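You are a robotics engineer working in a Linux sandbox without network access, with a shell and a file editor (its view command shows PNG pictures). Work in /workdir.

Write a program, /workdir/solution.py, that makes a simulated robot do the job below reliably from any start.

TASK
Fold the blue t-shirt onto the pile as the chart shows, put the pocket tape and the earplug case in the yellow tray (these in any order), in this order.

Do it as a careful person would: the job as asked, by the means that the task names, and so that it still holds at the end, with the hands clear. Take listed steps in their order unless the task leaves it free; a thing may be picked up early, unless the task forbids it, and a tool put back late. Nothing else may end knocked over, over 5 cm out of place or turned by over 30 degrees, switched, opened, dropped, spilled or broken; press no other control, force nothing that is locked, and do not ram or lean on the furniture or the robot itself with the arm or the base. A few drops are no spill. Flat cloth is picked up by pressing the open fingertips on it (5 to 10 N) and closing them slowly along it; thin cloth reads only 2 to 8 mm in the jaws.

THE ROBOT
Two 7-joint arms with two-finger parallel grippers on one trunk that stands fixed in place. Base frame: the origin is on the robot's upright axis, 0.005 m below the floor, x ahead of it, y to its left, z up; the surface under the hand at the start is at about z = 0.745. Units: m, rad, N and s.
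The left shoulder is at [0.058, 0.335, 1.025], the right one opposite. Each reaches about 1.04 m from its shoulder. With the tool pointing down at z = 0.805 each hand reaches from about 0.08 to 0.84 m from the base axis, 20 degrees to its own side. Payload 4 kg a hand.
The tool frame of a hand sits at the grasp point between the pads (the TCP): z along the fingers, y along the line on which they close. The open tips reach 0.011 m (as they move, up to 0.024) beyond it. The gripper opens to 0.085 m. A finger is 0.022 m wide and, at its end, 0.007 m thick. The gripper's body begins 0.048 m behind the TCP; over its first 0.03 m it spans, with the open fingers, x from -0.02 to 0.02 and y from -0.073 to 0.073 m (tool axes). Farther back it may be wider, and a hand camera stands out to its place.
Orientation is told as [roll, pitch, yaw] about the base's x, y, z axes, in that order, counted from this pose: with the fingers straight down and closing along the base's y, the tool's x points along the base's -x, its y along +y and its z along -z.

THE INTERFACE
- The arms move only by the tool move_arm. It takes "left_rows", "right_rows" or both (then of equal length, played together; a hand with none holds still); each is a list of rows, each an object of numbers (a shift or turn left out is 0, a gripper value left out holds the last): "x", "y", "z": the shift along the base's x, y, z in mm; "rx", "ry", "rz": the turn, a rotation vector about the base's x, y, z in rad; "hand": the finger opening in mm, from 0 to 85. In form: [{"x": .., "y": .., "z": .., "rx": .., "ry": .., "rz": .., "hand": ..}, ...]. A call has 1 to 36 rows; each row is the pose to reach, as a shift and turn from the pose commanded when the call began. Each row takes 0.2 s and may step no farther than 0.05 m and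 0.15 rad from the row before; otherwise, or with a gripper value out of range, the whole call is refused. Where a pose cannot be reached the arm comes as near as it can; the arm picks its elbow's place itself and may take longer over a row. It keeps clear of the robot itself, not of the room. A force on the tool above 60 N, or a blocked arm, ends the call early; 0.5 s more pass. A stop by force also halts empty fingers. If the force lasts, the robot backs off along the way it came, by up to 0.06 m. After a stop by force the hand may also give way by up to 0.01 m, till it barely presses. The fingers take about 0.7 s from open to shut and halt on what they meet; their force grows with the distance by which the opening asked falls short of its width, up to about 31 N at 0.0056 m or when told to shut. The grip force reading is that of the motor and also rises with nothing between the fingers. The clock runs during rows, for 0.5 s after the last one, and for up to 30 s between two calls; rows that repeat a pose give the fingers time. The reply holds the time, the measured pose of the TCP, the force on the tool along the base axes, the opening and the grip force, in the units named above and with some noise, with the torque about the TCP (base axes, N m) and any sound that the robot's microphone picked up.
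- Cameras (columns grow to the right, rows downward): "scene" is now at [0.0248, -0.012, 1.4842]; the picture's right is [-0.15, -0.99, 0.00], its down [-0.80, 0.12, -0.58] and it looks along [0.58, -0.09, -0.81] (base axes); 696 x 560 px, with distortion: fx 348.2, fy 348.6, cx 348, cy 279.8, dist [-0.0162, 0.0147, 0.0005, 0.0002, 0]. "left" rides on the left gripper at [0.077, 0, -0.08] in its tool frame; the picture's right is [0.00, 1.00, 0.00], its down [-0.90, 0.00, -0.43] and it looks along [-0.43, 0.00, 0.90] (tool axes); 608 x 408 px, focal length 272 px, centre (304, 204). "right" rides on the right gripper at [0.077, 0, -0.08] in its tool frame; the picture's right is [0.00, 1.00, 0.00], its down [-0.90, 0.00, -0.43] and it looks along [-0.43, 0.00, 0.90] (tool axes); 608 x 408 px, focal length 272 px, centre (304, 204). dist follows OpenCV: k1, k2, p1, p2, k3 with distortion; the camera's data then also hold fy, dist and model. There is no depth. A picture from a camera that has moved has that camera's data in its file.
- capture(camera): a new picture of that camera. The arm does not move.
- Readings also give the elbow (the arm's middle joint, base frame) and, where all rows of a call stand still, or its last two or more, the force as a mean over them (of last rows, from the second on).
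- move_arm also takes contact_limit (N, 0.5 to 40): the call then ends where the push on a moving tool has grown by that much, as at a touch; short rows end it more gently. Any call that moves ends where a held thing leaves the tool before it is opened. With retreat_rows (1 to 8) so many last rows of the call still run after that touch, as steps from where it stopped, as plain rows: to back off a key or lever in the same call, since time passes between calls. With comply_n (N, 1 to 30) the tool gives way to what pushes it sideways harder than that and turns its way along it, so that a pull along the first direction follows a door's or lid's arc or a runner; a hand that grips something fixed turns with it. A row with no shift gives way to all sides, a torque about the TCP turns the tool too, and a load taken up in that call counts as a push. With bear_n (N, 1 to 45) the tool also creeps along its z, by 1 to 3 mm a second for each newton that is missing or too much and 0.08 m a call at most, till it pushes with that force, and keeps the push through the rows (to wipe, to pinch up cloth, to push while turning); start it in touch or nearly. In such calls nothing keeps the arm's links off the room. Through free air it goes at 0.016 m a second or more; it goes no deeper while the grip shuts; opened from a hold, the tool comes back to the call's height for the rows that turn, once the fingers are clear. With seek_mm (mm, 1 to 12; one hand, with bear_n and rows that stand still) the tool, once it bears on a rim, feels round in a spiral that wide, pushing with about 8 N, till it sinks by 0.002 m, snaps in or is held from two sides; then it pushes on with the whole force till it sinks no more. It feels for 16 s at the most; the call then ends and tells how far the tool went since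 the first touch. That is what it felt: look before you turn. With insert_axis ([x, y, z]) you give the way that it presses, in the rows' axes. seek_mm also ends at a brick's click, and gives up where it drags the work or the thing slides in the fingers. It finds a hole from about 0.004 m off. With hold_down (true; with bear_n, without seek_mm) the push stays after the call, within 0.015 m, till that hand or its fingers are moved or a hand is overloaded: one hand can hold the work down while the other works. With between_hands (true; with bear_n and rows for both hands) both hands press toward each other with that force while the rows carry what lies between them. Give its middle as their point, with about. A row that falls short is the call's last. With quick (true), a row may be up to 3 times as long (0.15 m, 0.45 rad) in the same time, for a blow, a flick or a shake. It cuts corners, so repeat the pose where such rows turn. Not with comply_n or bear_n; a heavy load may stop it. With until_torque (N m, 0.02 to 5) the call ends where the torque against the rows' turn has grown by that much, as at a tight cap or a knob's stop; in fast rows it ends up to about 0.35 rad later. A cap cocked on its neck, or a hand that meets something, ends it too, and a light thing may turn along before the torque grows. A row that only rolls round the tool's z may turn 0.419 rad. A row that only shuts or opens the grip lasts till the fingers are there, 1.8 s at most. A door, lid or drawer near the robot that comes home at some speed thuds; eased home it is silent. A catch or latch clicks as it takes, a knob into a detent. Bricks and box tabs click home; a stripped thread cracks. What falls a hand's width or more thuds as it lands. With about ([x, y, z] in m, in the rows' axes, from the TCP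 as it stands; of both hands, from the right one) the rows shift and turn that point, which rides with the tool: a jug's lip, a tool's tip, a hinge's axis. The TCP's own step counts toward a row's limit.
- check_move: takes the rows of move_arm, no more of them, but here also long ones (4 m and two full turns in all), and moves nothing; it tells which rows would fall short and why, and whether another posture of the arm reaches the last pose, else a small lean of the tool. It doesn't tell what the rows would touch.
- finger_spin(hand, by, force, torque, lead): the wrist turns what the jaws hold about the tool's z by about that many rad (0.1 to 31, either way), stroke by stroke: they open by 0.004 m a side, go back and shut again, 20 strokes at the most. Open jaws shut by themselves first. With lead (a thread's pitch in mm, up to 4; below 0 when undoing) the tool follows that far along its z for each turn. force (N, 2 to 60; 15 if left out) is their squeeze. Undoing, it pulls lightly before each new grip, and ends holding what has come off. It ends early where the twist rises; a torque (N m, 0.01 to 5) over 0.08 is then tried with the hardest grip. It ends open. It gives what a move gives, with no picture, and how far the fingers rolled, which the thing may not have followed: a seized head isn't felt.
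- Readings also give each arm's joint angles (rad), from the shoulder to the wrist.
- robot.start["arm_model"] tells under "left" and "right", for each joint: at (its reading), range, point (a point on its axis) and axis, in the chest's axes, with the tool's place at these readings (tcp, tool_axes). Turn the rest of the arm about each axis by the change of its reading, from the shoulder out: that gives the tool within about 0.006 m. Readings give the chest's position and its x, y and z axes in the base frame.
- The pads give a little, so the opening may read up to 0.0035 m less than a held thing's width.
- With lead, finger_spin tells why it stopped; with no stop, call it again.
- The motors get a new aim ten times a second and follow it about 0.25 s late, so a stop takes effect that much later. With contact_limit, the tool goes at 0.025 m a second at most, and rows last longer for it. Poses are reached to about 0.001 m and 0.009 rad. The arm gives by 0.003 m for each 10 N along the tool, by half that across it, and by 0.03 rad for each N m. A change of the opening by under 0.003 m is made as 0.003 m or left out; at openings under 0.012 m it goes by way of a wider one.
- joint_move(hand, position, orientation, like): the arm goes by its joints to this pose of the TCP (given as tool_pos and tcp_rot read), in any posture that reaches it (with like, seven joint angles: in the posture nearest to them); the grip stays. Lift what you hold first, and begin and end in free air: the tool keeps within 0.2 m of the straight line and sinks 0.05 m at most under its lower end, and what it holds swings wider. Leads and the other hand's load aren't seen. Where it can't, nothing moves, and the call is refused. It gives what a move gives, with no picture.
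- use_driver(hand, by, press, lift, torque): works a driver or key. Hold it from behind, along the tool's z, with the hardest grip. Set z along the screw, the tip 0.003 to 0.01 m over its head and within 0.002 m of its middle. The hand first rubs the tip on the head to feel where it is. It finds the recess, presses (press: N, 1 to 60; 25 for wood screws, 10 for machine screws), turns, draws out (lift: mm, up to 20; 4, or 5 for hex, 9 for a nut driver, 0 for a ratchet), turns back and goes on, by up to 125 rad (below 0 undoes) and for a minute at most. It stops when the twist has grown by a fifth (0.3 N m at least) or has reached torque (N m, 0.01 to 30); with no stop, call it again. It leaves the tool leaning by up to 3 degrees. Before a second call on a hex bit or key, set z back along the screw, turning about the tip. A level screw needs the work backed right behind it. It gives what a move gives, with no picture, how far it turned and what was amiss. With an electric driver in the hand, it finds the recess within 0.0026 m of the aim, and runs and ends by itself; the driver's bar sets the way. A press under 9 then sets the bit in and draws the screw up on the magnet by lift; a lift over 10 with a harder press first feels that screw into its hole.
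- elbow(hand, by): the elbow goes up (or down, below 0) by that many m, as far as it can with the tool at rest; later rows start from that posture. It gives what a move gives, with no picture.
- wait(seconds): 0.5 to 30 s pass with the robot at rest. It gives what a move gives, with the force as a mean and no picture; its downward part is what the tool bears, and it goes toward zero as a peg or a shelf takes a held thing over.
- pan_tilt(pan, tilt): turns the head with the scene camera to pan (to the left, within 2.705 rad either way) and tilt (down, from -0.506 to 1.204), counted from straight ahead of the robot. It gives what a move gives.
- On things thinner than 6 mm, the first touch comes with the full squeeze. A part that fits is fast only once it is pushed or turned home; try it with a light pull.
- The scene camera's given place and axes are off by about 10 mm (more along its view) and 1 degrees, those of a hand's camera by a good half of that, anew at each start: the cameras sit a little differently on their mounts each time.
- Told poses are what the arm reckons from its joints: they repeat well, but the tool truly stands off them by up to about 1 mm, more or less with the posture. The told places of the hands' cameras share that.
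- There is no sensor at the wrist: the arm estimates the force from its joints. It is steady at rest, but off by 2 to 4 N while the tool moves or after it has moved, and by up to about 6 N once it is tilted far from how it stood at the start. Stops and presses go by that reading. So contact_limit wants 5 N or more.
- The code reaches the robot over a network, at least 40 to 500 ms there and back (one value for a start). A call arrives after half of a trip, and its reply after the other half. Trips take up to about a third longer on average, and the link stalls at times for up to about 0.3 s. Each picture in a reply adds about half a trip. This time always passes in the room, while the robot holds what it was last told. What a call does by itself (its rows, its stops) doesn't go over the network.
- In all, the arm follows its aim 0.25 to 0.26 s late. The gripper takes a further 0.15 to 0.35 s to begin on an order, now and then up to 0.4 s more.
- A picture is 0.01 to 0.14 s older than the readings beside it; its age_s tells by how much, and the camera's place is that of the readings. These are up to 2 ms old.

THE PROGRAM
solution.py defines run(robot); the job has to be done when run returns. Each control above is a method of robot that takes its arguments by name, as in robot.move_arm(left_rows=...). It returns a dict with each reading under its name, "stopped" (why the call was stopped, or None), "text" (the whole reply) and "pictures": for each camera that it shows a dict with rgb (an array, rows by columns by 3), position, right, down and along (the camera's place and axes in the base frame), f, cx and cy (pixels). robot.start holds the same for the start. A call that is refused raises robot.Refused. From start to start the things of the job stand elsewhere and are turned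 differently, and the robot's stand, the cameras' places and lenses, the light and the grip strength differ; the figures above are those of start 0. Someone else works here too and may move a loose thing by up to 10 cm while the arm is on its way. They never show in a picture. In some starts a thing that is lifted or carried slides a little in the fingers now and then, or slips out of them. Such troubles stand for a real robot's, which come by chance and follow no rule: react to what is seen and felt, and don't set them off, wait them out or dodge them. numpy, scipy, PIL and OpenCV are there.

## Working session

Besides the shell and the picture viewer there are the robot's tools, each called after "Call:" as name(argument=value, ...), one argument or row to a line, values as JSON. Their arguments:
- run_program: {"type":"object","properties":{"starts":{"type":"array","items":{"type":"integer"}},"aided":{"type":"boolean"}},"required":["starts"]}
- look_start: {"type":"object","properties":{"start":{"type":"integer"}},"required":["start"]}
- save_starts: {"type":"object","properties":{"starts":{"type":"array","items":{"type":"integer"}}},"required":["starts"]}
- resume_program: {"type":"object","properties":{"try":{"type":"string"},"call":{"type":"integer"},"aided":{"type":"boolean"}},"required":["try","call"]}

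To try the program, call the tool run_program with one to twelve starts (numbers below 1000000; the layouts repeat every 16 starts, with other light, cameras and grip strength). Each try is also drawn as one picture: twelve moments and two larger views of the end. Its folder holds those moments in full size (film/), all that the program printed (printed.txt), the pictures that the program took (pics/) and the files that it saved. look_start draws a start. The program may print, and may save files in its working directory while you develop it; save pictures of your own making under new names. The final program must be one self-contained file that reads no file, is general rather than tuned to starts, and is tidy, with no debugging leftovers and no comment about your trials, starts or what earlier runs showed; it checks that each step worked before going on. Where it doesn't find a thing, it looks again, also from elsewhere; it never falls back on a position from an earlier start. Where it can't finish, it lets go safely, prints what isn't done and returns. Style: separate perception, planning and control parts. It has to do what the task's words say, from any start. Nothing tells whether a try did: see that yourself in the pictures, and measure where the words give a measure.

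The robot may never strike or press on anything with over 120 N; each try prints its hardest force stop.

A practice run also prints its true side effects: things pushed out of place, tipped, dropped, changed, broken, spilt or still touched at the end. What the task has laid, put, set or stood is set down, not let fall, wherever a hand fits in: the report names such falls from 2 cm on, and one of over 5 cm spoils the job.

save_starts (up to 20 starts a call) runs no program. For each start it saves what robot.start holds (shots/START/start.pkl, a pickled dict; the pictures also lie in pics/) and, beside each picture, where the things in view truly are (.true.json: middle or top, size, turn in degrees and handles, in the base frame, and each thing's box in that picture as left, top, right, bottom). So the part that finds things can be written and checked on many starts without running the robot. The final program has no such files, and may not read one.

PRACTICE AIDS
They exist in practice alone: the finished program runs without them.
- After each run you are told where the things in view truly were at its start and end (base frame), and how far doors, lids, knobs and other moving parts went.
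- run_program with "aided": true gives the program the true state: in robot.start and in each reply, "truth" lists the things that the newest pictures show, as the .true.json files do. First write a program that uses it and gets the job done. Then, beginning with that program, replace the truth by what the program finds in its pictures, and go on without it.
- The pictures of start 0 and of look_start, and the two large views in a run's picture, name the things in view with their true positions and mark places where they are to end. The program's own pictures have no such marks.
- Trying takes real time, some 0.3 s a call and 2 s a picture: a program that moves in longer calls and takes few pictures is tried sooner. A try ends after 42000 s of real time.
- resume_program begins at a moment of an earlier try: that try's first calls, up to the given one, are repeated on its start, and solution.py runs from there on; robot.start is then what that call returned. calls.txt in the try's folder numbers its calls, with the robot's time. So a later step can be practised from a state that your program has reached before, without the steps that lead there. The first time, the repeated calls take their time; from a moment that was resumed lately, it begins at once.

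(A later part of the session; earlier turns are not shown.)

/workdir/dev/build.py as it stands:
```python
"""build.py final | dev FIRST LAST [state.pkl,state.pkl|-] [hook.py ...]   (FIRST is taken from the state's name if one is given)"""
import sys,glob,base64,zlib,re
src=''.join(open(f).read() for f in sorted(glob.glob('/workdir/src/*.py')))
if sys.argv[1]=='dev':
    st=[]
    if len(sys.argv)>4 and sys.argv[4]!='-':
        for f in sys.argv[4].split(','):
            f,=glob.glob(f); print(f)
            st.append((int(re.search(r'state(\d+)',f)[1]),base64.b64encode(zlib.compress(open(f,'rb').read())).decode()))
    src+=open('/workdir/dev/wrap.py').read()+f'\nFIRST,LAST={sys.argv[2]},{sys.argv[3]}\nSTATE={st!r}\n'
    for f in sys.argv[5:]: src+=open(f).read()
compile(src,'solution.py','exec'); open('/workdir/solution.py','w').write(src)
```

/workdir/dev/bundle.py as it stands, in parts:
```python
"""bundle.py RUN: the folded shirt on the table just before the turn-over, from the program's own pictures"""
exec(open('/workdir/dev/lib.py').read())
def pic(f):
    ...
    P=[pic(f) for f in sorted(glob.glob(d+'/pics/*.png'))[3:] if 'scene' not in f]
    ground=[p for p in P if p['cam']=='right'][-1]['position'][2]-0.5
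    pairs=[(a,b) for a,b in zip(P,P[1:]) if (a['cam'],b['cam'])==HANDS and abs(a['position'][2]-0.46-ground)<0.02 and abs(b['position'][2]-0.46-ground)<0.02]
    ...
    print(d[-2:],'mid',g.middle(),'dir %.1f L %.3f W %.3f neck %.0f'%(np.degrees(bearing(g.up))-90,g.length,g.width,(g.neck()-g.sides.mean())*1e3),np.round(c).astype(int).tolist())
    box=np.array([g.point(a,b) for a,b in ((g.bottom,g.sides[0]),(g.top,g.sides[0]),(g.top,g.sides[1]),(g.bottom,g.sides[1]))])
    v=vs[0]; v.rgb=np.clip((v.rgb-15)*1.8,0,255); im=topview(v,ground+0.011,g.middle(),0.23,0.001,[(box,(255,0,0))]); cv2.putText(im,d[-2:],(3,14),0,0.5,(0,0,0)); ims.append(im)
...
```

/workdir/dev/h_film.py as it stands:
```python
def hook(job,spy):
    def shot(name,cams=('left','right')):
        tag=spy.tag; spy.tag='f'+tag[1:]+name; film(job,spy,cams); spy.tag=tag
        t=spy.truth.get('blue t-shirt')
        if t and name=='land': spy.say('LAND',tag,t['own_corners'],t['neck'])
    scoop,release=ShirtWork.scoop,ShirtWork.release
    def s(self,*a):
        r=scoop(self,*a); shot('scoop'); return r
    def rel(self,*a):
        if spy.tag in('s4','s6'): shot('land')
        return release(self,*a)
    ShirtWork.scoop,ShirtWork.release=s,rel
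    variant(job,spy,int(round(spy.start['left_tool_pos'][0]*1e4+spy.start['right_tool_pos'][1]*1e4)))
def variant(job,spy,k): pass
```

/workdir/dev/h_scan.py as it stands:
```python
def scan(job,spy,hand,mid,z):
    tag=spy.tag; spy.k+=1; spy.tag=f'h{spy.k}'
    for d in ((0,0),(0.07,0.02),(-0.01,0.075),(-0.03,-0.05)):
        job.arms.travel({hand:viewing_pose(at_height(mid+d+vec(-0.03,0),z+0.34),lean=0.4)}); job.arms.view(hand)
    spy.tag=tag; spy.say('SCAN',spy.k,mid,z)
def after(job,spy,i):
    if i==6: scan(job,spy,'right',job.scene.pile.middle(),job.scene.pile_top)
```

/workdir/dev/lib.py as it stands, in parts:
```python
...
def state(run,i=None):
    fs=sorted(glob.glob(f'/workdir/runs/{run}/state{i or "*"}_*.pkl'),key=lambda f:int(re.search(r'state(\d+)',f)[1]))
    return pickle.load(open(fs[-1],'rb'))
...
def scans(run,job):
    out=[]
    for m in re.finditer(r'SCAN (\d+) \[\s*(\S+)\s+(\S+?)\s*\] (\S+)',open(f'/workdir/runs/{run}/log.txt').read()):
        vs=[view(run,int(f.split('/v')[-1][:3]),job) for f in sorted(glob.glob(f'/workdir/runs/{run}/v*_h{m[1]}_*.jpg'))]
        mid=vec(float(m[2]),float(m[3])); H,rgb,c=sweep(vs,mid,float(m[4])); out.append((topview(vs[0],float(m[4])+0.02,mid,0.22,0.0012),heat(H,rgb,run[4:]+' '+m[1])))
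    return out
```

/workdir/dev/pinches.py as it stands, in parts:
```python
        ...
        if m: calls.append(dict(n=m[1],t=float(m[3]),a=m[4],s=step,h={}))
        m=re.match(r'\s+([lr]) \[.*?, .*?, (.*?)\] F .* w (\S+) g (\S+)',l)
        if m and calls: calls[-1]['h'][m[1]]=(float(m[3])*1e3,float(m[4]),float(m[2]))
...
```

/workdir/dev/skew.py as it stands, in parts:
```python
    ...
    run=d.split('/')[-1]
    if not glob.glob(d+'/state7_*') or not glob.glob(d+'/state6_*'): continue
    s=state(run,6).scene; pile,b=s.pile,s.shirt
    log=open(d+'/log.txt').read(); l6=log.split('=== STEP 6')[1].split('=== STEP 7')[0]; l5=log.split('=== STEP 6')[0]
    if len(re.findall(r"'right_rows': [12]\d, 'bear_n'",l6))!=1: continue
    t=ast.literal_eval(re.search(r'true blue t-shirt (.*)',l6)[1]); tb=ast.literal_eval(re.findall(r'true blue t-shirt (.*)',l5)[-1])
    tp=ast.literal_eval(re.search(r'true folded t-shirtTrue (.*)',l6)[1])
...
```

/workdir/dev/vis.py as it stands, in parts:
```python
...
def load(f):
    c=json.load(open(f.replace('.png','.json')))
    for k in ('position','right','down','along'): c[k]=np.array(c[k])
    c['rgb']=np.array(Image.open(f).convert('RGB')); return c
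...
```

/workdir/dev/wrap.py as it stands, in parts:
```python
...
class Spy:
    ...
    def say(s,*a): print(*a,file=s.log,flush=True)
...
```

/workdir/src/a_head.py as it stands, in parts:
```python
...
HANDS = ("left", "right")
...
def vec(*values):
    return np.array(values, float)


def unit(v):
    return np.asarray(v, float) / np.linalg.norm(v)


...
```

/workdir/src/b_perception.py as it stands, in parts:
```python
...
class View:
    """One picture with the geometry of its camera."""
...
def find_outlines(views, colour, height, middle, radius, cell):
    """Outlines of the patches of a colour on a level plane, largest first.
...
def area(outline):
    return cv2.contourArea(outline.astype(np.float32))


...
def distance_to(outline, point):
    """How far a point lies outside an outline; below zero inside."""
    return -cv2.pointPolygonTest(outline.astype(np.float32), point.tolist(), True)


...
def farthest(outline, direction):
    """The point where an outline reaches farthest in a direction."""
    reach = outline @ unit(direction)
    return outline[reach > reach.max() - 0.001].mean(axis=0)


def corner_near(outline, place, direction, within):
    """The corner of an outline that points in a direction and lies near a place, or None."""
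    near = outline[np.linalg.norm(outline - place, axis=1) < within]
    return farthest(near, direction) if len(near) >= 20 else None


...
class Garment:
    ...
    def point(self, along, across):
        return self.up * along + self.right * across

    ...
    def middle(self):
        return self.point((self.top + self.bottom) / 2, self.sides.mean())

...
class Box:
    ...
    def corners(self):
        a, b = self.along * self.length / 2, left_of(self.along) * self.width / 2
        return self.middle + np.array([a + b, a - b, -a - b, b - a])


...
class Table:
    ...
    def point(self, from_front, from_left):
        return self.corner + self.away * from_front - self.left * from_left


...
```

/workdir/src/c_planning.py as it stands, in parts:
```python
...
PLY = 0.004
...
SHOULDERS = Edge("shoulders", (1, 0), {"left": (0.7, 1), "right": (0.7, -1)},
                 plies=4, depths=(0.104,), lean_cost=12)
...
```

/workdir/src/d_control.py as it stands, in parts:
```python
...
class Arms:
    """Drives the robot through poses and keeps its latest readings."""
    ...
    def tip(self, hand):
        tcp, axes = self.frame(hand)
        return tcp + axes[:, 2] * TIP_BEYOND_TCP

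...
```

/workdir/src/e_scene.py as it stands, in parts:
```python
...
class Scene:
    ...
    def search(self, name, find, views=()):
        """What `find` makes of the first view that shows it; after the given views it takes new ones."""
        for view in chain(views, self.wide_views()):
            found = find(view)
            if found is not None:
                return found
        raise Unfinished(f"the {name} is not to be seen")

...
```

View /tmp/a.png

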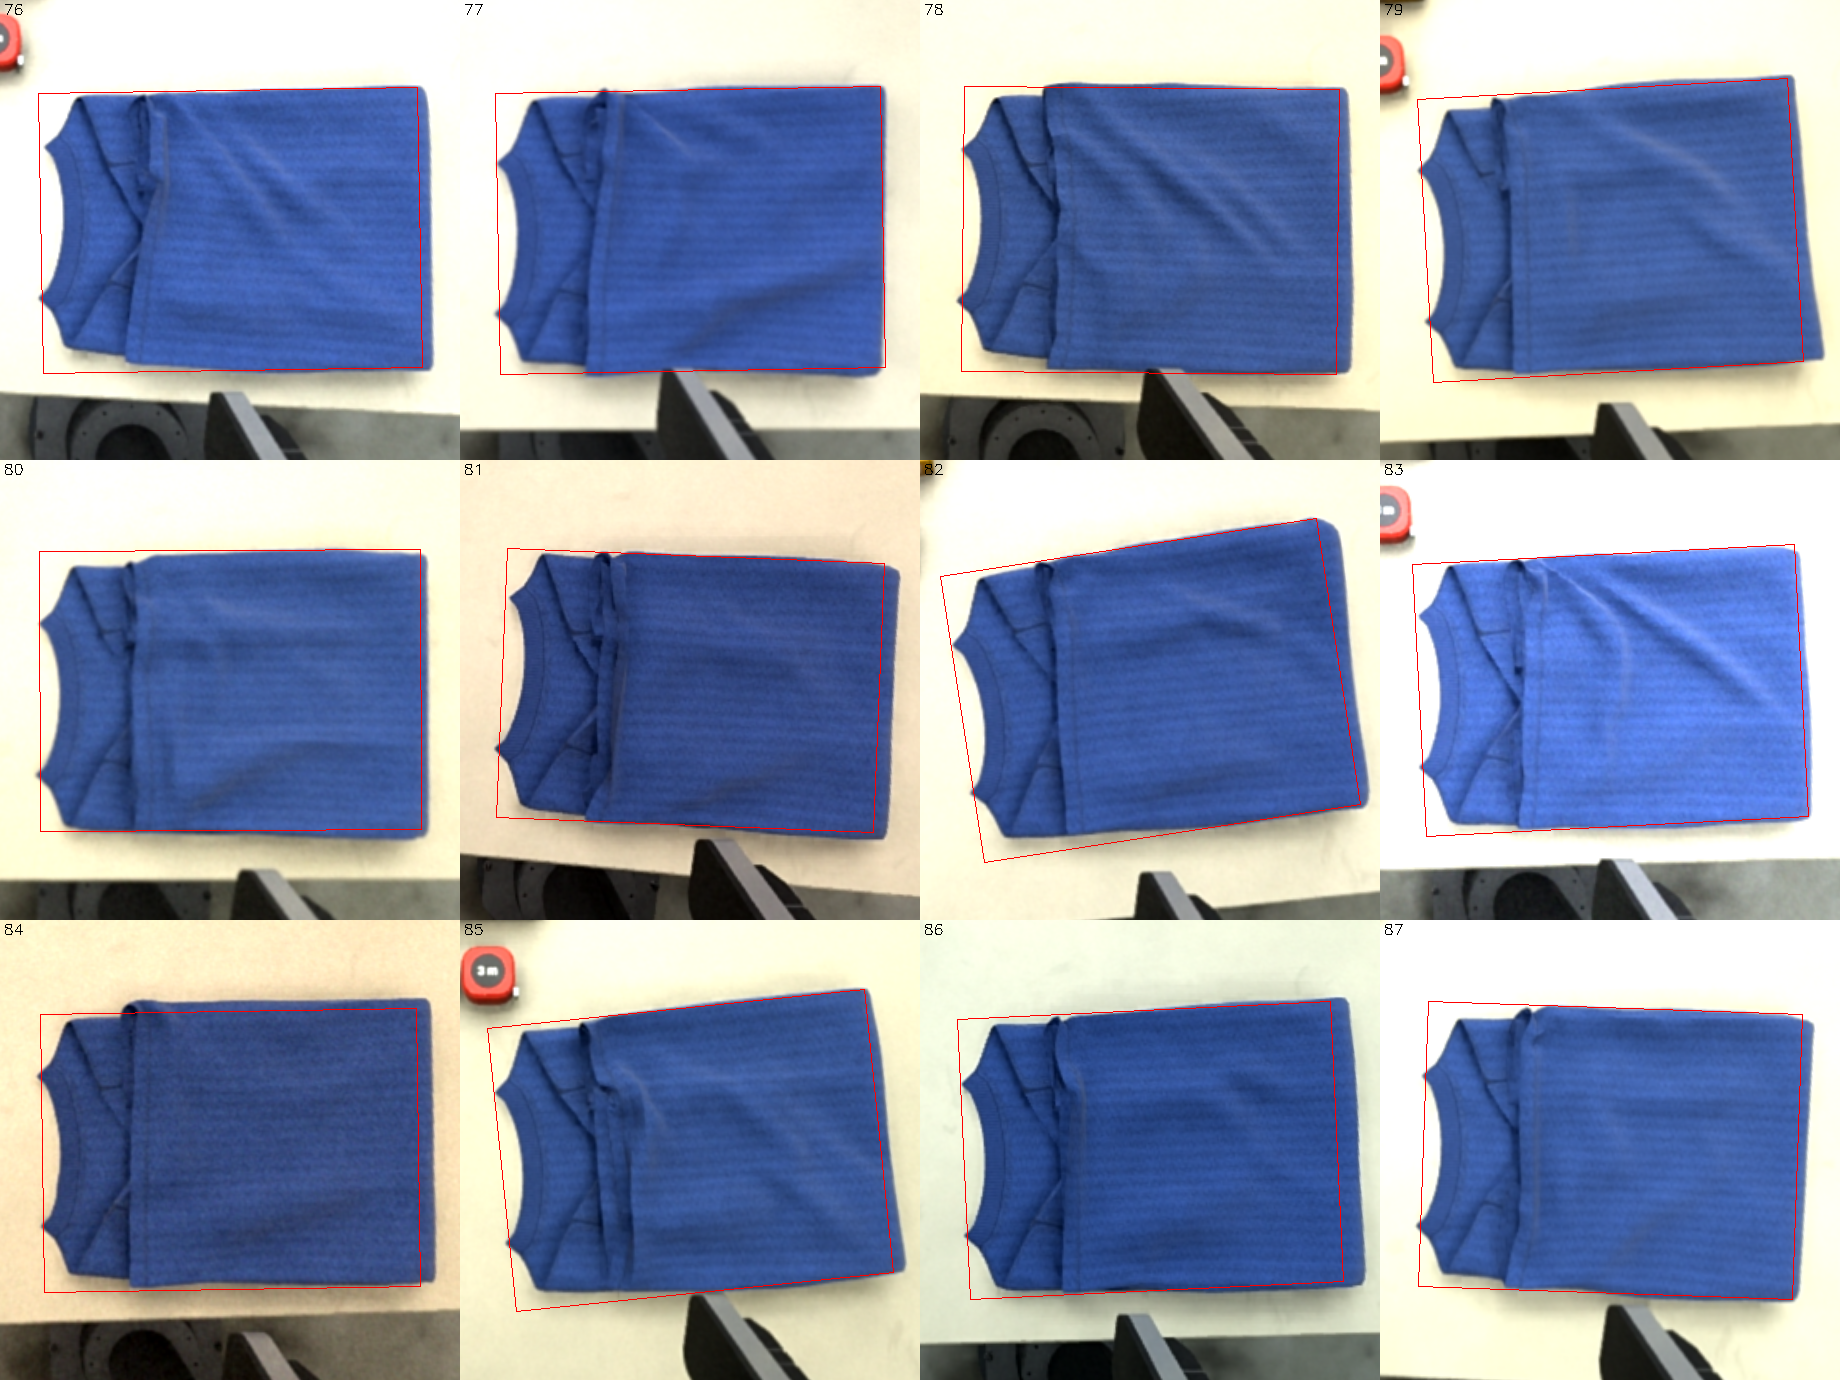

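```bash
cd /workdir && cat > dev/skew2.py <<'E'
exec(open('/workdir/dev/lib.py').read())
import ast
def loc(c,g): return (np.array(c)[...,:2]-g.middle())@np.column_stack([g.up,g.right])*1e3
def quad(c,g):
    q=loc(c,g); pick=lambda a,b:q[np.argmax(q@[a,b])]
    return pick(-1,-1),pick(-1,1),pick(1,-1),pick(1,1)
def hand(d,f):
    p=pickle.load(open(d+'/v'+f.split('/v')[-1][:3]+'.pkl','rb'))
    cam=np.column_stack([p['right'],p['down'],p['along']]); tool=cam@np.column_stack([[0,1,0],unit([-0.9,0,-0.43]),unit([-0.43,0,0.9])]).T
    return np.array(p['position'])+tool@vec(-0.077,0,0.104),Rotation.from_matrix(tool@np.diag([1.,-1,-1])).as_euler('ZXY')*[1,1,-1]
names='centre croff shoff crL crR hangL hangR stripL stripR sideL sideR leanL leanR0 leanR wl wr'.split()
print(' '*11,' '.join('%6s'%n[:6] for n in names)); ALL=[]
for pre in sys.argv[1:]:
  R=[]
  for d in sorted(glob.glob(f'/workdir/runs/{pre}*')):
    run=d.split('/')[-1]
    if not glob.glob(d+'/state7_*') or not glob.glob(d+'/state6_*') or not glob.glob(d+'/v*_f6land_left.jpg'): continue
    s=state(run,6).scene; pile=s.pile
    log=open(d+'/log.txt').read(); l6=log.split('=== STEP 6')[1].split('=== STEP 7')[0]
    t=ast.literal_eval(re.search(r'true blue t-shirt (.*)',l6)[1])
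    (tl,el),(tr,er)=[hand(d,sorted(glob.glob(d+f'/v*_f6land_{h}.jpg'))[-1]) for h in HANDS]
    e0=hand(d,sorted(glob.glob(d+f'/v*_f6scoop_right.jpg'))[-1])[1]
    w=re.findall(r' w (\S+) g',l6[:l6.rindex('LAND')])[-2:]
    tl,tr=loc(tl,pile),loc(tr,pile); a,b,c,dd=quad(t['corners'],pile)
    row=[loc(t['centre'],pile)[1],(a[1]+b[1])/2,(c[1]+dd[1])/2,a[0],b[0],tl[0]-a[0],tr[0]-b[0],c[0]-tl[0],dd[0]-tr[0],tl[1]-c[1],dd[1]-tr[1],np.degrees(el[2]),np.degrees(e0[2]),np.degrees(er[2]),float(w[0])*1e3,float(w[1])*1e3]
    R.append(row); print(run,' '.join('%6.1f'%v for v in row))
  R=np.array(R); ALL+=list(R); print('mean       ',' '.join('%6.1f'%v for v in R.mean(0))); print('sd         ',' '.join('%6.1f'%v for v in R.std(0)))
print('corr       ',' '.join('%6.2f'%v for v in np.corrcoef(np.array(ALL).T)[1]))
E
python3 dev/skew2.py 026 027 028 029
```

```text
            centre  croff  shoff    crL    crR  hangL  hangR stripL stripR  sideL  sideR  leanL leanR0  leanR     wl     wr
026_start49   -2.3   -9.2   -3.6 -182.9 -191.6  272.6  273.0   51.3   66.4   10.4   21.5  -12.8   -0.4    0.1    7.3    6.0
026_start50   -2.6    0.2   -8.9 -194.0 -184.4  273.9  255.2   67.8   88.0    5.8   16.5   -1.6   -0.3    0.0    7.6    9.7
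026_start51   -0.0    3.3   -4.4 -171.0 -175.1  267.7  272.1   54.0   58.7   11.7   16.4   -6.8   -0.6    0.0    8.9    6.9
026_start52    5.3    3.8   -4.0 -164.9 -175.4  264.6  269.5   32.6   58.8   30.5   24.3   -9.1   -0.3    0.2    8.6    8.6
026_start53    0.3   20.0  -10.0 -193.3 -157.1  275.1  261.8   60.9   65.2    4.7   18.0   -4.8    2.2    2.3    6.0    8.0
026_start54    3.9    0.2    7.6 -178.9 -188.2  267.2  267.2   61.5   63.0    3.8   30.0   -6.3    0.2   -0.0    7.9    7.2
026_start55   -1.3    1.0   -7.9 -186.3 -176.4  273.4  267.1   61.0   62.9   14.8   19.6  -10.0   -0.2    0.0    7.5    7.5
026_start56    6.5    6.0    7.2 -180.6 -186.7  262.3  269.1   75.8   70.8    4.5   14.4  -14.7   -0.0    0.3    6.8    8.4
026_start57   -2.3   -0.4   -8.2 -173.7 -175.5  274.6  269.6   59.5   67.1   14.2   10.3   -5.2   -0.1   -0.1    8.0    7.6
026_start60  -10.3  -16.6   -4.1 -162.8 -180.9  255.5  279.6   73.3   56.4    5.1    8.9  -14.1   -0.3    0.3    7.4    8.2
026_start62    0.8   -2.9    4.3 -176.3 -180.4  269.2  272.3   57.7   56.8    6.4   21.0  -14.3   -0.6    0.0    6.6    7.0
026_start63    8.1   12.4    2.9 -190.4 -185.1  274.7  265.8   65.1   79.1    2.7   16.0   -6.5   -0.5   -0.2    6.7    7.1
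mean           0.5    1.5   -2.4 -179.6 -179.7  269.2  268.5   60.0   66.1    9.5   18.1   -8.8   -0.1    0.2    7.4    7.7
sd             4.8    8.9    6.1   10.0    8.6    5.8    5.8   10.7    9.0    7.4    5.6    4.2    0.7    0.6    0.8    0.9
027_start48    0.8   -2.0    3.0 -176.0 -180.5  260.8  264.7   76.2   69.0    6.9   13.5  -11.1   -0.4   -0.3    7.5    7.3
027_start49   -0.7    0.8   -8.1 -180.8 -168.3  269.1  249.9   65.5   83.7    9.6   13.8  -14.4   -0.7    0.1    7.5    9.1
027_start50    0.2    4.5   -8.6 -178.3 -173.3  262.4  252.3   72.2   75.4   17.2   21.8   -2.1   -0.6    0.2    9.2    9.2
027_start51    2.9    0.0    1.2 -175.7 -182.8  250.3  265.4   71.3   67.4    7.3   14.5   -5.8   -0.3    0.1    8.9    7.3
027_start52   10.1   12.3    1.0 -185.5 -179.5  263.5  258.1   65.5   71.6   14.8   20.3   -8.0   -0.4   -0.2    8.6   10.1
027_start53   -0.2   -4.7   -0.1 -172.4 -180.8  244.7  264.9   81.2   65.6   -0.0   16.2   -5.2   -0.3    0.1    7.6    6.4
027_start54   -3.1   -3.4   -6.9 -185.5 -186.9  268.7  271.4   68.0   68.4   11.8   17.1   -6.2   -0.2    0.1    7.9    8.9
027_start58    1.9   -1.5    0.3 -171.5 -173.8  257.5  251.7   78.6   90.4   12.6   14.8  -16.5   -0.3    0.3    7.9    8.9
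027_start59   -2.1   -8.2    4.9 -176.6 -188.1  258.5  269.1   78.0   66.5   -1.6   17.9  -13.2   -0.4   -0.1    8.4    6.9
027_start60   -9.1  -12.7  -12.5 -175.3 -179.7  237.6  256.3   90.9   92.6   19.2    6.1  -15.9   -0.2    0.0    9.7    9.0
027_start61    4.4   -3.4    4.5 -170.4 -181.6  257.0  268.3   78.6   63.8    7.6   11.0  -14.9    1.1    1.2    8.8    7.2
mean           0.5   -1.7   -1.9 -177.1 -179.6  257.3  261.1   75.1   74.0    9.6   15.2  -10.3   -0.2    0.1    8.4    8.2
sd             4.6    6.2    5.7    4.9    5.6    9.3    7.3    7.2    9.8    6.2    4.1    4.8    0.5    0.4    0.7    1.2
028_start49   -2.5  -10.1   -7.4 -156.1 -161.0  229.3  242.3  101.5  100.6   -1.4   14.3  -13.5    2.9    3.6    7.5    8.3
028_start52    8.2   23.4  -19.4 -161.3 -134.9  232.1  215.1   80.0  103.1   19.5   25.4   -8.7    7.7    8.1    9.4    9.4
028_start60   -3.9  -11.5   -7.3 -164.8 -179.4  254.5  256.7   68.6   75.9    8.4   23.0  -16.7    1.8    2.3    8.6    9.4
mean           0.6    0.6  -11.4 -160.7 -158.4  238.6  238.0   83.4   93.2    8.8   20.9  -13.0    4.1    4.7    8.5    9.0
sd             5.4   16.1    5.7    3.6   18.3   11.3   17.3   13.6   12.3    8.5    4.8    3.3    2.5    2.5    0.8    0.5
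029_start48    4.4    7.4   -9.3 -168.5 -166.5  243.3  237.2   75.6   90.7   17.6   28.2   -6.8    0.8    1.1    6.7    7.5
029_start51    2.0   -0.4    4.8 -173.8 -169.8  252.4  257.7   88.3   77.0   19.1   36.4  -10.8    5.3    5.6    9.9    9.9
029_start52   -0.1    1.6    8.9 -175.4 -169.2  261.7  239.7   73.0   70.4   14.4   32.7  -11.7    1.1    1.4   10.4   10.1
029_start54    6.5   10.5  -14.5 -174.3 -159.9  248.0  240.1   82.7   94.9   15.2   16.0   -6.2    3.5    3.3    6.7    9.6
029_start55    0.9    5.1  -21.2 -171.6 -162.8  248.7  247.0   78.6   94.7   26.4   13.5  -10.5    2.0    2.5    8.8    9.1
029_start56    3.4    8.6  -12.9 -186.8 -176.7  258.2  255.2   62.6   78.9   21.1   16.9  -13.1   -0.5    0.5    7.3    8.8
029_start57    4.6   16.3  -13.3 -183.5 -160.8  257.8  229.3   75.0   94.6   17.1   20.7   -4.4    2.3    2.5    8.4    9.2
029_start59    6.4   12.9  -21.0 -173.9 -157.8  247.8  236.6   73.6  101.7   16.5   15.2  -10.4    5.9    6.0    6.9   10.5
029_start60   -0.2    2.1  -10.4 -176.5 -166.3  264.6  235.8   65.2   90.7   21.3   26.6  -14.4    2.1    2.2    8.2    8.6
029_start62    3.2   -3.4    2.0 -160.9 -163.6  251.3  239.5   90.5   98.6   12.1   51.1  -15.3    4.5    4.7    9.7    9.7
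029_start63    1.9    3.5  -12.0 -179.6 -165.3  265.1  237.7   74.1   87.6   23.6   19.3   -7.4    1.8    2.2    7.6    9.7
mean           3.0    5.9   -9.0 -175.0 -165.3  254.4  241.4   76.3   89.1   18.6   25.1  -10.1    2.6    2.9    8.2    9.3
sd             2.2    5.7    9.5    6.7    5.1    7.1    8.1    8.1    9.3    4.0   10.9    3.4    1.9    1.7    1.3    0.8
corr          0.77   1.00  -0.36  -0.34   0.58   0.06  -0.49  -0.17   0.30   0.34   0.13   0.49   0.39   0.38  -0.17   0.29
```

```bash
cd /workdir && cat > /tmp/p.py <<'E'
s=open('/workdir/dev/bundle.py').read()
s=s.replace("    box=np.array","""    low=[p for p in P if p['n']>pairs[-1][1]['n'] and p['position'][2]-ground<0.2][:2]
    for p in low:
        h=p['cam']; cp=unit(g.point(*SHOULDERS.corners[h])); c0=farthest(o,cp); w=View(p,mount[h])
        oo=min([x for x in find_outlines([w],is_blue,ground+4*PLY*0.7,c0-g.up*0.05,0.12,0.0007) if area(x)>0.002],key=lambda x:distance_to(x,c0))
        c1=corner_near(oo,c0,cp,0.05); print('      ',h,p['n'],'close-far',np.round((c1-c0)@np.column_stack([g.up,g.right])*1e3))
    box=np.array""")
exec(s)
E
python3 /tmp/p.py 042; ls runs/042_start82/film
```

```text
76 mid [0.549 0.015] dir 0.9 L 0.379 W 0.280 neck 10 [[-185, -139], [-186, 136], [165, -112], [150, 133]]
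       left 190 close-far [5. 2.]
       right 191 close-far [ 0. -3.]
77 mid [0.515 0.039] dir 1.0 L 0.385 W 0.281 neck -6 [[-179, -144], [-190, 138], [167, -126], [154, 129]]
       left 197 close-far [3. 1.]
       right 198 close-far [ 2. -4.]
78 mid [0.556 0.004] dir -0.5 L 0.375 W 0.285 neck 4 [[-188, -139], [-180, 137], [163, -117], [153, 129]]
       left 192 close-far [ 8. -1.]
       right 193 close-far [ 2. -5.]
79 mid [0.513 0.066] dir 3.3 L 0.371 W 0.284 neck -5 [[-185, -138], [-173, 137], [161, -124], [154, 126]]
       left 203 close-far [3. 0.]
       right 204 close-far [ 1. -7.]
80 mid [0.518 0.048] dir 0.2 L 0.380 W 0.280 neck -8 [[-189, -139], [-181, 136], [163, -132], [155, 121]]
       left 213 close-far [1. 4.]
       right 214 close-far [-0. -1.]
81 mid [ 0.526 -0.001] dir -2.3 L 0.377 W 0.269 neck 9 [[-188, -135], [-180, 128], [161, -119], [153, 127]]
       left 200 close-far [2. 5.]
       right 201 close-far [ 2. -3.]
82 mid [0.491 0.102] dir 8.8 L 0.380 W 0.289 neck 1 [[-180, -143], [-185, 128], [165, -120], [150, 134]]
       left 214 close-far [ 7. -3.]
       right 215 close-far [ 4. -6.]
83 mid [0.499 0.069] dir 3.0 L 0.383 W 0.273 neck 8 [[-190, -135], [-185, 127], [163, -122], [153, 130]]
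       left 198 close-far [3. 5.]
       right 199 close-far [-1.  1.]
84 mid [0.522 0.045] dir 0.9 L 0.376 W 0.278 neck 1 [[-188, -139], [-182, 136], [160, -117], [159, 128]]
       left 206 close-far [ 7. -3.]
       right 207 close-far [ 3. -8.]
85 mid [0.522 0.06 ] dir 6.0 L 0.379 W 0.284 neck 2 [[-188, -139], [-186, 135], [164, -119], [152, 132]]
       left 201 close-far [3. 4.]
       right 202 close-far [ 1. -5.]
86 mid [0.512 0.067] dir 2.6 L 0.374 W 0.280 neck -1 [[-185, -139], [-182, 137], [156, -128], [150, 130]]
       left 196 close-far [6. 0.]
       right 197 close-far [ 7. -1.]
87 mid [0.536 0.019] dir -2.0 L 0.375 W 0.285 neck -6 [[-182, -140], [-184, 135], [163, -126], [155, 123]]
       left 199 close-far [1. 4.]
       right 200 close-far [ 1. -4.]
00_0s.png
01_24s.png
02_58s.png
03_83s.png
04_111s.png
05_145s.png
06_200s.png
07_253s.png
08_314s.png
09_397s.png
10_528s.png
11_649s.png
```

```bash
cd /workdir && cat > dev/h_hang.py <<'E'
def variant(job,spy,k):
    move=Arms.move
    def m(self,paths,step=0.045,**o):
        if spy.tag=='s6' and step==0.035 and len(paths.get('left',()))==13:
            move(self,{h:p[:3] for h,p in paths.items()},step)
            pile=job.scene.pile
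            loc=lambda p:np.round(np.column_stack([(np.array(p)[:,:2]-pile.middle())@np.column_stack([pile.up,pile.right]),np.array(p)[:,2]-job.scene.pile_top])*1e3).astype(int).tolist()
            spy.tag='f6hang'
            spy.say('HANDS',loc([self.tip(h) for h in HANDS]))
            for c in ('scene','left','left','left','wait','left','right','scene'):
                if c=='wait': spy.wait(seconds=1.5); continue
                r=spy.capture(camera=c); t=spy.truth['blue t-shirt']
                spy.say('HANG',r.get('time'),loc([t['centre']]),loc(t['corners']),loc([t['neck']]))
            spy.tag='s6'
            return move(self,{h:p[3:] for h,p in paths.items()},step)
        return move(self,paths,step,**o)
    Arms.move=m
E
python3 dev/build.py dev 0 7 - dev/h_film.py dev/h_scan.py dev/h_hang.py
```

```text
(no output)
```

Call:
run_program(
  starts=[76,77,78,79,80,81,82,83,84,85,86,87],
  aided=true,
)

```text
start 76: the program ran to its end; ended at 399 s after 207 calls; force stops 0; side effects: ww tray was pushed out of place; ww pile was pushed out of place; picture: runs/043_start76/film.png
truly, at the start (base frame, m): blue t-shirt middle [0.762, -0.294, 0.734], its own corners (two of the hem, then the upper outer ends) [[0.992, -0.673, 0.734], [0.495, -0.649, 0.734], [0.41, -0.094, 0.733], [1.133, -0.13, 0.733]], the middle of its top edge [0.778, 0.019, 0.734], 100% lying open; pocket tape middle [0.456, 0.038, 0.745], turned -86.0 degrees; yellow tray top [0.589, 0.14, 0.736], turned -93.0 degrees; earplug case middle [0.491, 0.26, 0.742], turned -162.0 degrees; yellow tray middle [0.589, 0.14, 0.747], turned -93.0 degrees
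truly, at the end (base frame, m): blue t-shirt middle [0.528, -0.384, 0.781], its own corners (two of the hem, then the upper outer ends) [[0.67, -0.334, 0.782], [0.677, -0.442, 0.778], [0.567, -0.306, 0.787], [0.576, -0.461, 0.781]], the middle of its top edge [0.709, -0.382, 0.773], 28% lying open; pocket tape middle [0.733, 0.25, 0.745], turned -93.0 degrees; yellow tray top [0.882, 0.259, 0.736], turned -93.0 degrees; earplug case middle [0.735, 0.309, 0.742], turned -93.0 degrees; folded t-shirt middle [0.549, -0.389, 0.761], turned -87.0 degrees; folded t-shirt middle [0.565, -0.39, 0.741], turned -89.0 degrees
real 3977

start 77: the program ran to its end; ended at 483 s after 218 calls; force stops 0; side effects: ww pile was pushed out of place; ww tray was pushed out of place; picture: runs/043_start77/film.png
truly, at the start (base frame, m): blue t-shirt middle [0.714, -0.199, 0.752], its own corners (two of the hem, then the upper outer ends) [[0.962, -0.567, 0.752], [0.465, -0.566, 0.752], [0.352, -0.016, 0.751], [1.076, -0.017, 0.751]], the middle of its top edge [0.714, 0.114, 0.751], 100% lying open; pocket tape middle [0.372, 0.381, 0.763], turned -125.0 degrees; yellow tray top [0.519, 0.226, 0.754], turned -90.0 degrees; earplug case middle [0.449, 0.094, 0.76], turned 162.0 degrees; yellow tray middle [0.519, 0.226, 0.765], turned -90.0 degrees
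truly, at the end (base frame, m): blue t-shirt middle [0.529, -0.388, 0.8], its own corners (two of the hem, then the upper outer ends) [[0.663, -0.38, 0.806], [0.585, -0.515, 0.804], [0.569, -0.336, 0.81], [0.537, -0.448, 0.809]], the middle of its top edge [0.693, -0.444, 0.791], 28% lying open; pocket tape middle [0.694, 0.342, 0.763], turned -90.0 degrees; yellow tray top [0.841, 0.36, 0.754], turned -90.0 degrees; earplug case middle [0.693, 0.403, 0.76], turned -90.0 degrees; folded t-shirt middle [0.532, -0.374, 0.779], turned -107.0 degrees; folded t-shirt middle [0.544, -0.378, 0.759], turned -109.0 degrees
FAILED in turn_onto_pile Unfinished('the shirt does not show its print as the pile does')
real 4173

start 78: the program ran to its end; ended at 437 s after 215 calls; force stops 0; side effects: ww pile was pushed out of place; ww tray was pushed out of place; picture: runs/043_start78/film.png
truly, at the start (base frame, m): blue t-shirt middle [0.776, -0.238, 0.738], its own corners (two of the hem, then the upper outer ends) [[1.011, -0.614, 0.738], [0.513, -0.596, 0.738], [0.421, -0.042, 0.737], [1.144, -0.069, 0.737]], the middle of its top edge [0.787, 0.075, 0.738], 100% lying open; pocket tape middle [0.438, 0.088, 0.749], turned -77.0 degrees; yellow tray top [0.596, 0.194, 0.74], turned -92.0 degrees; earplug case middle [0.429, 0.166, 0.746], turned -120.0 degrees; yellow tray middle [0.596, 0.194, 0.751], turned -92.0 degrees
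truly, at the end (base frame, m): blue t-shirt middle [0.533, -0.392, 0.786], its own corners (two of the hem, then the upper outer ends) [[0.665, -0.316, 0.789], [0.661, -0.42, 0.783], [0.555, -0.317, 0.789], [0.593, -0.466, 0.784]], the middle of its top edge [0.708, -0.375, 0.784], 27% lying open; pocket tape middle [0.745, 0.363, 0.749], turned 87.0 degrees; yellow tray top [0.891, 0.311, 0.74], turned -92.0 degrees; earplug case middle [0.743, 0.301, 0.746], turned -93.0 degrees; folded t-shirt middle [0.556, -0.384, 0.765], turned -90.0 degrees; folded t-shirt middle [0.574, -0.39, 0.745], turned -93.0 degrees
real 3963

start 79: the program ran to its end; ended at 409 s after 213 calls; force stops 0; side effects: ww pile was pushed out of place; ww tray was pushed out of place; picture: runs/043_start79/film.png
truly, at the start (base frame, m): blue t-shirt middle [0.719, -0.238, 0.74], its own corners (two of the hem, then the upper outer ends) [[0.982, -0.596, 0.74], [0.485, -0.615, 0.74], [0.351, -0.07, 0.739], [1.074, -0.042, 0.739]], the middle of its top edge [0.707, 0.075, 0.74], 100% lying open; pocket tape middle [0.35, 0.121, 0.751], turned -78.0 degrees; yellow tray top [0.508, 0.179, 0.742], turned -88.0 degrees; earplug case middle [0.445, 0.286, 0.748], turned 16.0 degrees; yellow tray middle [0.508, 0.179, 0.753], turned -88.0 degrees
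truly, at the end (base frame, m): blue t-shirt middle [0.513, -0.371, 0.789], its own corners (two of the hem, then the upper outer ends) [[0.63, -0.28, 0.794], [0.644, -0.427, 0.792], [0.493, -0.314, 0.799], [0.587, -0.41, 0.796]], the middle of its top edge [0.68, -0.316, 0.779], 28% lying open; pocket tape middle [0.671, 0.298, 0.751], turned -88.0 degrees; yellow tray top [0.817, 0.32, 0.742], turned -88.0 degrees; earplug case middle [0.67, 0.358, 0.748], turned 92.0 degrees; folded t-shirt middle [0.533, -0.354, 0.767], turned -70.0 degrees; folded t-shirt middle [0.549, -0.357, 0.747], turned -73.0 degrees
real 3773

start 80: the program ran to its end; ended at 416 s after 214 calls; force stops 0; side effects: ww pile was pushed out of place; ww tray was pushed out of place; picture: runs/043_start80/film.png
truly, at the start (base frame, m): blue t-shirt middle [0.732, -0.196, 0.745], its own corners (two of the hem, then the upper outer ends) [[0.981, -0.563, 0.745], [0.484, -0.563, 0.745], [0.37, -0.014, 0.744], [1.094, -0.013, 0.744]], the middle of its top edge [0.732, 0.118, 0.745], 100% lying open; pocket tape middle [0.387, 0.184, 0.756], turned -173.0 degrees; yellow tray top [0.537, 0.229, 0.747], turned -90.0 degrees; earplug case middle [0.394, 0.355, 0.753], turned 70.0 degrees; yellow tray middle [0.537, 0.229, 0.758], turned -90.0 degrees
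truly, at the end (base frame, m): blue t-shirt middle [0.497, -0.351, 0.793], its own corners (two of the hem, then the upper outer ends) [[0.63, -0.271, 0.795], [0.625, -0.387, 0.79], [0.507, -0.291, 0.806], [0.544, -0.421, 0.792]], the middle of its top edge [0.68, -0.335, 0.784], 28% lying open; pocket tape middle [0.685, 0.349, 0.756], turned -89.0 degrees; yellow tray top [0.835, 0.366, 0.747], turned -90.0 degrees; earplug case middle [0.685, 0.409, 0.753], turned 90.0 degrees; folded t-shirt middle [0.516, -0.34, 0.772], turned -87.0 degrees; folded t-shirt middle [0.533, -0.345, 0.752], turned -90.0 degrees
real 3891

start 81: the program ran to its end; ended at 413 s after 210 calls; force stops 0; side effects: ww tray was pushed out of place; ww pile was pushed out of place; picture: runs/043_start81/film.png
truly, at the start (base frame, m): blue t-shirt middle [0.723, -0.247, 0.74], its own corners (two of the hem, then the upper outer ends) [[0.937, -0.636, 0.739], [0.442, -0.59, 0.739], [0.379, -0.033, 0.739], [1.1, -0.099, 0.739]], the middle of its top edge [0.751, 0.065, 0.739], 100% lying open; pocket tape middle [0.423, 0.203, 0.751], turned -82.0 degrees; yellow tray top [0.567, 0.193, 0.742], turned -95.0 degrees; earplug case middle [0.41, 0.288, 0.748], turned -131.0 degrees; yellow tray middle [0.567, 0.193, 0.753], turned -95.0 degrees
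truly, at the end (base frame, m): blue t-shirt middle [0.487, -0.399, 0.788], its own corners (two of the hem, then the upper outer ends) [[0.644, -0.379, 0.787], [0.575, -0.493, 0.788], [0.517, -0.34, 0.798], [0.511, -0.469, 0.798]], the middle of its top edge [0.66, -0.436, 0.782], 28% lying open; pocket tape middle [0.748, 0.353, 0.751], turned 85.0 degrees; yellow tray top [0.893, 0.293, 0.742], turned -95.0 degrees; earplug case middle [0.743, 0.29, 0.748], turned -95.0 degrees; folded t-shirt middle [0.512, -0.401, 0.767], turned -102.0 degrees; folded t-shirt middle [0.526, -0.417, 0.747], turned -104.0 degrees
real 3743

start 82: the program ran to its end; ended at 469 s after 213 calls; force stops 0; side effects: ww pile was pushed out of place; ww tray was pushed out of place; picture: runs/043_start82/film.png
truly, at the start (base frame, m): blue t-shirt middle [0.692, -0.173, 0.743], its own corners (two of the hem, then the upper outer ends) [[0.978, -0.513, 0.743], [0.483, -0.565, 0.743], [0.313, -0.03, 0.742], [1.033, 0.045, 0.742]], the middle of its top edge [0.659, 0.138, 0.743], 100% lying open; pocket tape middle [0.325, 0.132, 0.754], turned -55.0 degrees; yellow tray top [0.454, 0.229, 0.745], turned -84.0 degrees; earplug case middle [0.308, 0.324, 0.751], turned -105.0 degrees; yellow tray middle [0.454, 0.229, 0.756], turned -84.0 degrees
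truly, at the end (base frame, m): blue t-shirt middle [0.496, -0.314, 0.792], its own corners (two of the hem, then the upper outer ends) [[0.622, -0.231, 0.803], [0.616, -0.404, 0.794], [0.496, -0.258, 0.792], [0.541, -0.36, 0.788]], the middle of its top edge [0.67, -0.279, 0.782], 27% lying open; pocket tape middle [0.631, 0.363, 0.754], turned -84.0 degrees; yellow tray top [0.775, 0.391, 0.745], turned -84.0 degrees; earplug case middle [0.625, 0.421, 0.751], turned -84.0 degrees; folded t-shirt middle [0.513, -0.296, 0.77], turned -81.0 degrees; folded t-shirt middle [0.53, -0.299, 0.75], turned -83.0 degrees
real 4017

start 83: the program ran to its end; ended at 455 s after 215 calls; force stops 0; side effects: ww pile was pushed out of place; ww tray was pushed out of place; picture: runs/043_start83/film.png
truly, at the start (base frame, m): blue t-shirt middle [0.739, -0.256, 0.745], its own corners (two of the hem, then the upper outer ends) [[0.998, -0.617, 0.745], [0.5, -0.63, 0.745], [0.373, -0.084, 0.744], [1.096, -0.065, 0.744]], the middle of its top edge [0.731, 0.057, 0.744], 100% lying open; pocket tape middle [0.382, 0.166, 0.756], turned -97.0 degrees; yellow tray top [0.533, 0.163, 0.747], turned -88.0 degrees; earplug case middle [0.39, 0.321, 0.753], turned 120.0 degrees; yellow tray middle [0.533, 0.163, 0.758], turned -88.0 degrees
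truly, at the end (base frame, m): blue t-shirt middle [0.502, -0.334, 0.793], its own corners (two of the hem, then the upper outer ends) [[0.635, -0.296, 0.8], [0.645, -0.354, 0.791], [0.521, -0.259, 0.801], [0.557, -0.413, 0.792]], the middle of its top edge [0.67, -0.303, 0.79], 26% lying open; pocket tape middle [0.676, 0.29, 0.756], turned -89.0 degrees; yellow tray top [0.824, 0.307, 0.747], turned -88.0 degrees; earplug case middle [0.674, 0.35, 0.753], turned -88.0 degrees; folded t-shirt middle [0.531, -0.331, 0.772], turned -82.0 degrees; folded t-shirt middle [0.548, -0.331, 0.752], turned -85.0 degrees
real 4091

start 84: the program ran to its end; ended at 464 s after 224 calls; force stops 0; side effects: ww pile was pushed out of place; ww tray was pushed out of place; picture: runs/043_start84/film.png
truly, at the start (base frame, m): blue t-shirt middle [0.759, -0.153, 0.75], its own corners (two of the hem, then the upper outer ends) [[1.018, -0.513, 0.749], [0.521, -0.527, 0.749], [0.392, 0.019, 0.749], [1.116, 0.04, 0.749]], the middle of its top edge [0.75, 0.16, 0.749], 100% lying open; pocket tape middle [0.455, 0.119, 0.761], turned -89.0 degrees; yellow tray top [0.552, 0.266, 0.752], turned -88.0 degrees; earplug case middle [0.497, 0.417, 0.758], turned -22.0 degrees; yellow tray middle [0.552, 0.266, 0.763], turned -88.0 degrees
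truly, at the end (base frame, m): blue t-shirt middle [0.525, -0.346, 0.799], its own corners (two of the hem, then the upper outer ends) [[0.663, -0.3, 0.798], [0.611, -0.467, 0.804], [0.542, -0.277, 0.81], [0.572, -0.419, 0.797]], the middle of its top edge [0.686, -0.322, 0.792], 26% lying open; pocket tape middle [0.697, 0.376, 0.761], turned 90.0 degrees; yellow tray top [0.834, 0.397, 0.752], turned -88.0 degrees; earplug case middle [0.696, 0.437, 0.758], turned 91.0 degrees; folded t-shirt middle [0.547, -0.329, 0.777], turned -89.0 degrees; folded t-shirt middle [0.564, -0.338, 0.757], turned -92.0 degrees
real 4220

start 85: the program ran to its end; ended at 476 s after 235 calls; force stops 0; side effects: ww pile was pushed out of place; ww tray was pushed out of place; picture: runs/043_start85/film.png
truly, at the start (base frame, m): blue t-shirt middle [0.683, -0.281, 0.741], its own corners (two of the hem, then the upper outer ends) [[0.932, -0.647, 0.741], [0.435, -0.649, 0.741], [0.32, -0.1, 0.741], [1.044, -0.097, 0.741]], the middle of its top edge [0.682, 0.032, 0.741], 100% lying open; pocket tape middle [0.359, 0.125, 0.752], turned -89.0 degrees; yellow tray top [0.486, 0.143, 0.743], turned -90.0 degrees; earplug case middle [0.395, 0.287, 0.749], turned -93.0 degrees; yellow tray middle [0.486, 0.143, 0.754], turned -90.0 degrees
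truly, at the end (base frame, m): blue t-shirt middle [0.493, -0.361, 0.79], its own corners (two of the hem, then the upper outer ends) [[0.623, -0.291, 0.793], [0.609, -0.425, 0.787], [0.494, -0.295, 0.799], [0.564, -0.426, 0.79]], the middle of its top edge [0.656, -0.324, 0.79], 27% lying open; pocket tape middle [0.69, 0.258, 0.752], turned -90.0 degrees; yellow tray top [0.838, 0.272, 0.743], turned -90.0 degrees; earplug case middle [0.69, 0.316, 0.749], turned -90.0 degrees; folded t-shirt middle [0.516, -0.357, 0.769], turned -84.0 degrees; folded t-shirt middle [0.533, -0.357, 0.748], turned -86.0 degrees
real 4628

start 86: the program ran to its end; ended at 435 s after 224 calls; force stops 0; side effects: ww tray was pushed out of place; ww pile was pushed out of place; picture: runs/043_start86/film.png
truly, at the start (base frame, m): blue t-shirt middle [0.732, -0.152, 0.737], its own corners (two of the hem, then the upper outer ends) [[0.99, -0.514, 0.737], [0.492, -0.526, 0.737], [0.366, 0.021, 0.737], [1.09, 0.039, 0.737]], the middle of its top edge [0.725, 0.161, 0.737], 100% lying open; pocket tape middle [0.396, 0.403, 0.748], turned 95.0 degrees; yellow tray top [0.527, 0.268, 0.739], turned -89.0 degrees; earplug case middle [0.382, 0.235, 0.745], turned -47.0 degrees; yellow tray middle [0.527, 0.268, 0.75], turned -89.0 degrees
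truly, at the end (base frame, m): blue t-shirt middle [0.498, -0.315, 0.786], its own corners (two of the hem, then the upper outer ends) [[0.634, -0.277, 0.795], [0.601, -0.423, 0.795], [0.507, -0.255, 0.796], [0.543, -0.385, 0.791]], the middle of its top edge [0.67, -0.314, 0.776], 27% lying open; pocket tape middle [0.674, 0.441, 0.748], turned 91.0 degrees; yellow tray top [0.824, 0.397, 0.739], turned -88.0 degrees; earplug case middle [0.675, 0.377, 0.745], turned 92.0 degrees; folded t-shirt middle [0.518, -0.308, 0.765], turned -91.0 degrees; folded t-shirt middle [0.536, -0.321, 0.744], turned -94.0 degrees
real 3735

start 87: the program ran to its end; ended at 418 s after 214 calls; force stops 0; side effects: ww tray was pushed out of place; ww pile was pushed out of place; picture: runs/043_start87/film.png
truly, at the start (base frame, m): blue t-shirt middle [0.683, -0.25, 0.743], its own corners (two of the hem, then the upper outer ends) [[0.912, -0.63, 0.742], [0.415, -0.604, 0.742], [0.331, -0.049, 0.742], [1.054, -0.087, 0.742]], the middle of its top edge [0.699, 0.063, 0.742], 100% lying open; pocket tape middle [0.365, 0.161, 0.753], turned 124.0 degrees; yellow tray top [0.51, 0.185, 0.744], turned -93.0 degrees; earplug case middle [0.355, 0.285, 0.75], turned 135.0 degrees; yellow tray middle [0.51, 0.185, 0.755], turned -93.0 degrees
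truly, at the end (base frame, m): blue t-shirt middle [0.489, -0.402, 0.791], its own corners (two of the hem, then the upper outer ends) [[0.624, -0.323, 0.789], [0.602, -0.506, 0.796], [0.495, -0.333, 0.799], [0.549, -0.461, 0.796]], the middle of its top edge [0.667, -0.376, 0.781], 28% lying open; pocket tape middle [0.724, 0.352, 0.753], turned -92.0 degrees; yellow tray top [0.868, 0.303, 0.744], turned -93.0 degrees; earplug case middle [0.72, 0.295, 0.75], turned 87.0 degrees; folded t-shirt middle [0.511, -0.385, 0.77], turned -84.0 degrees; folded t-shirt middle [0.527, -0.382, 0.749], turned -87.0 degrees
real 3759
```

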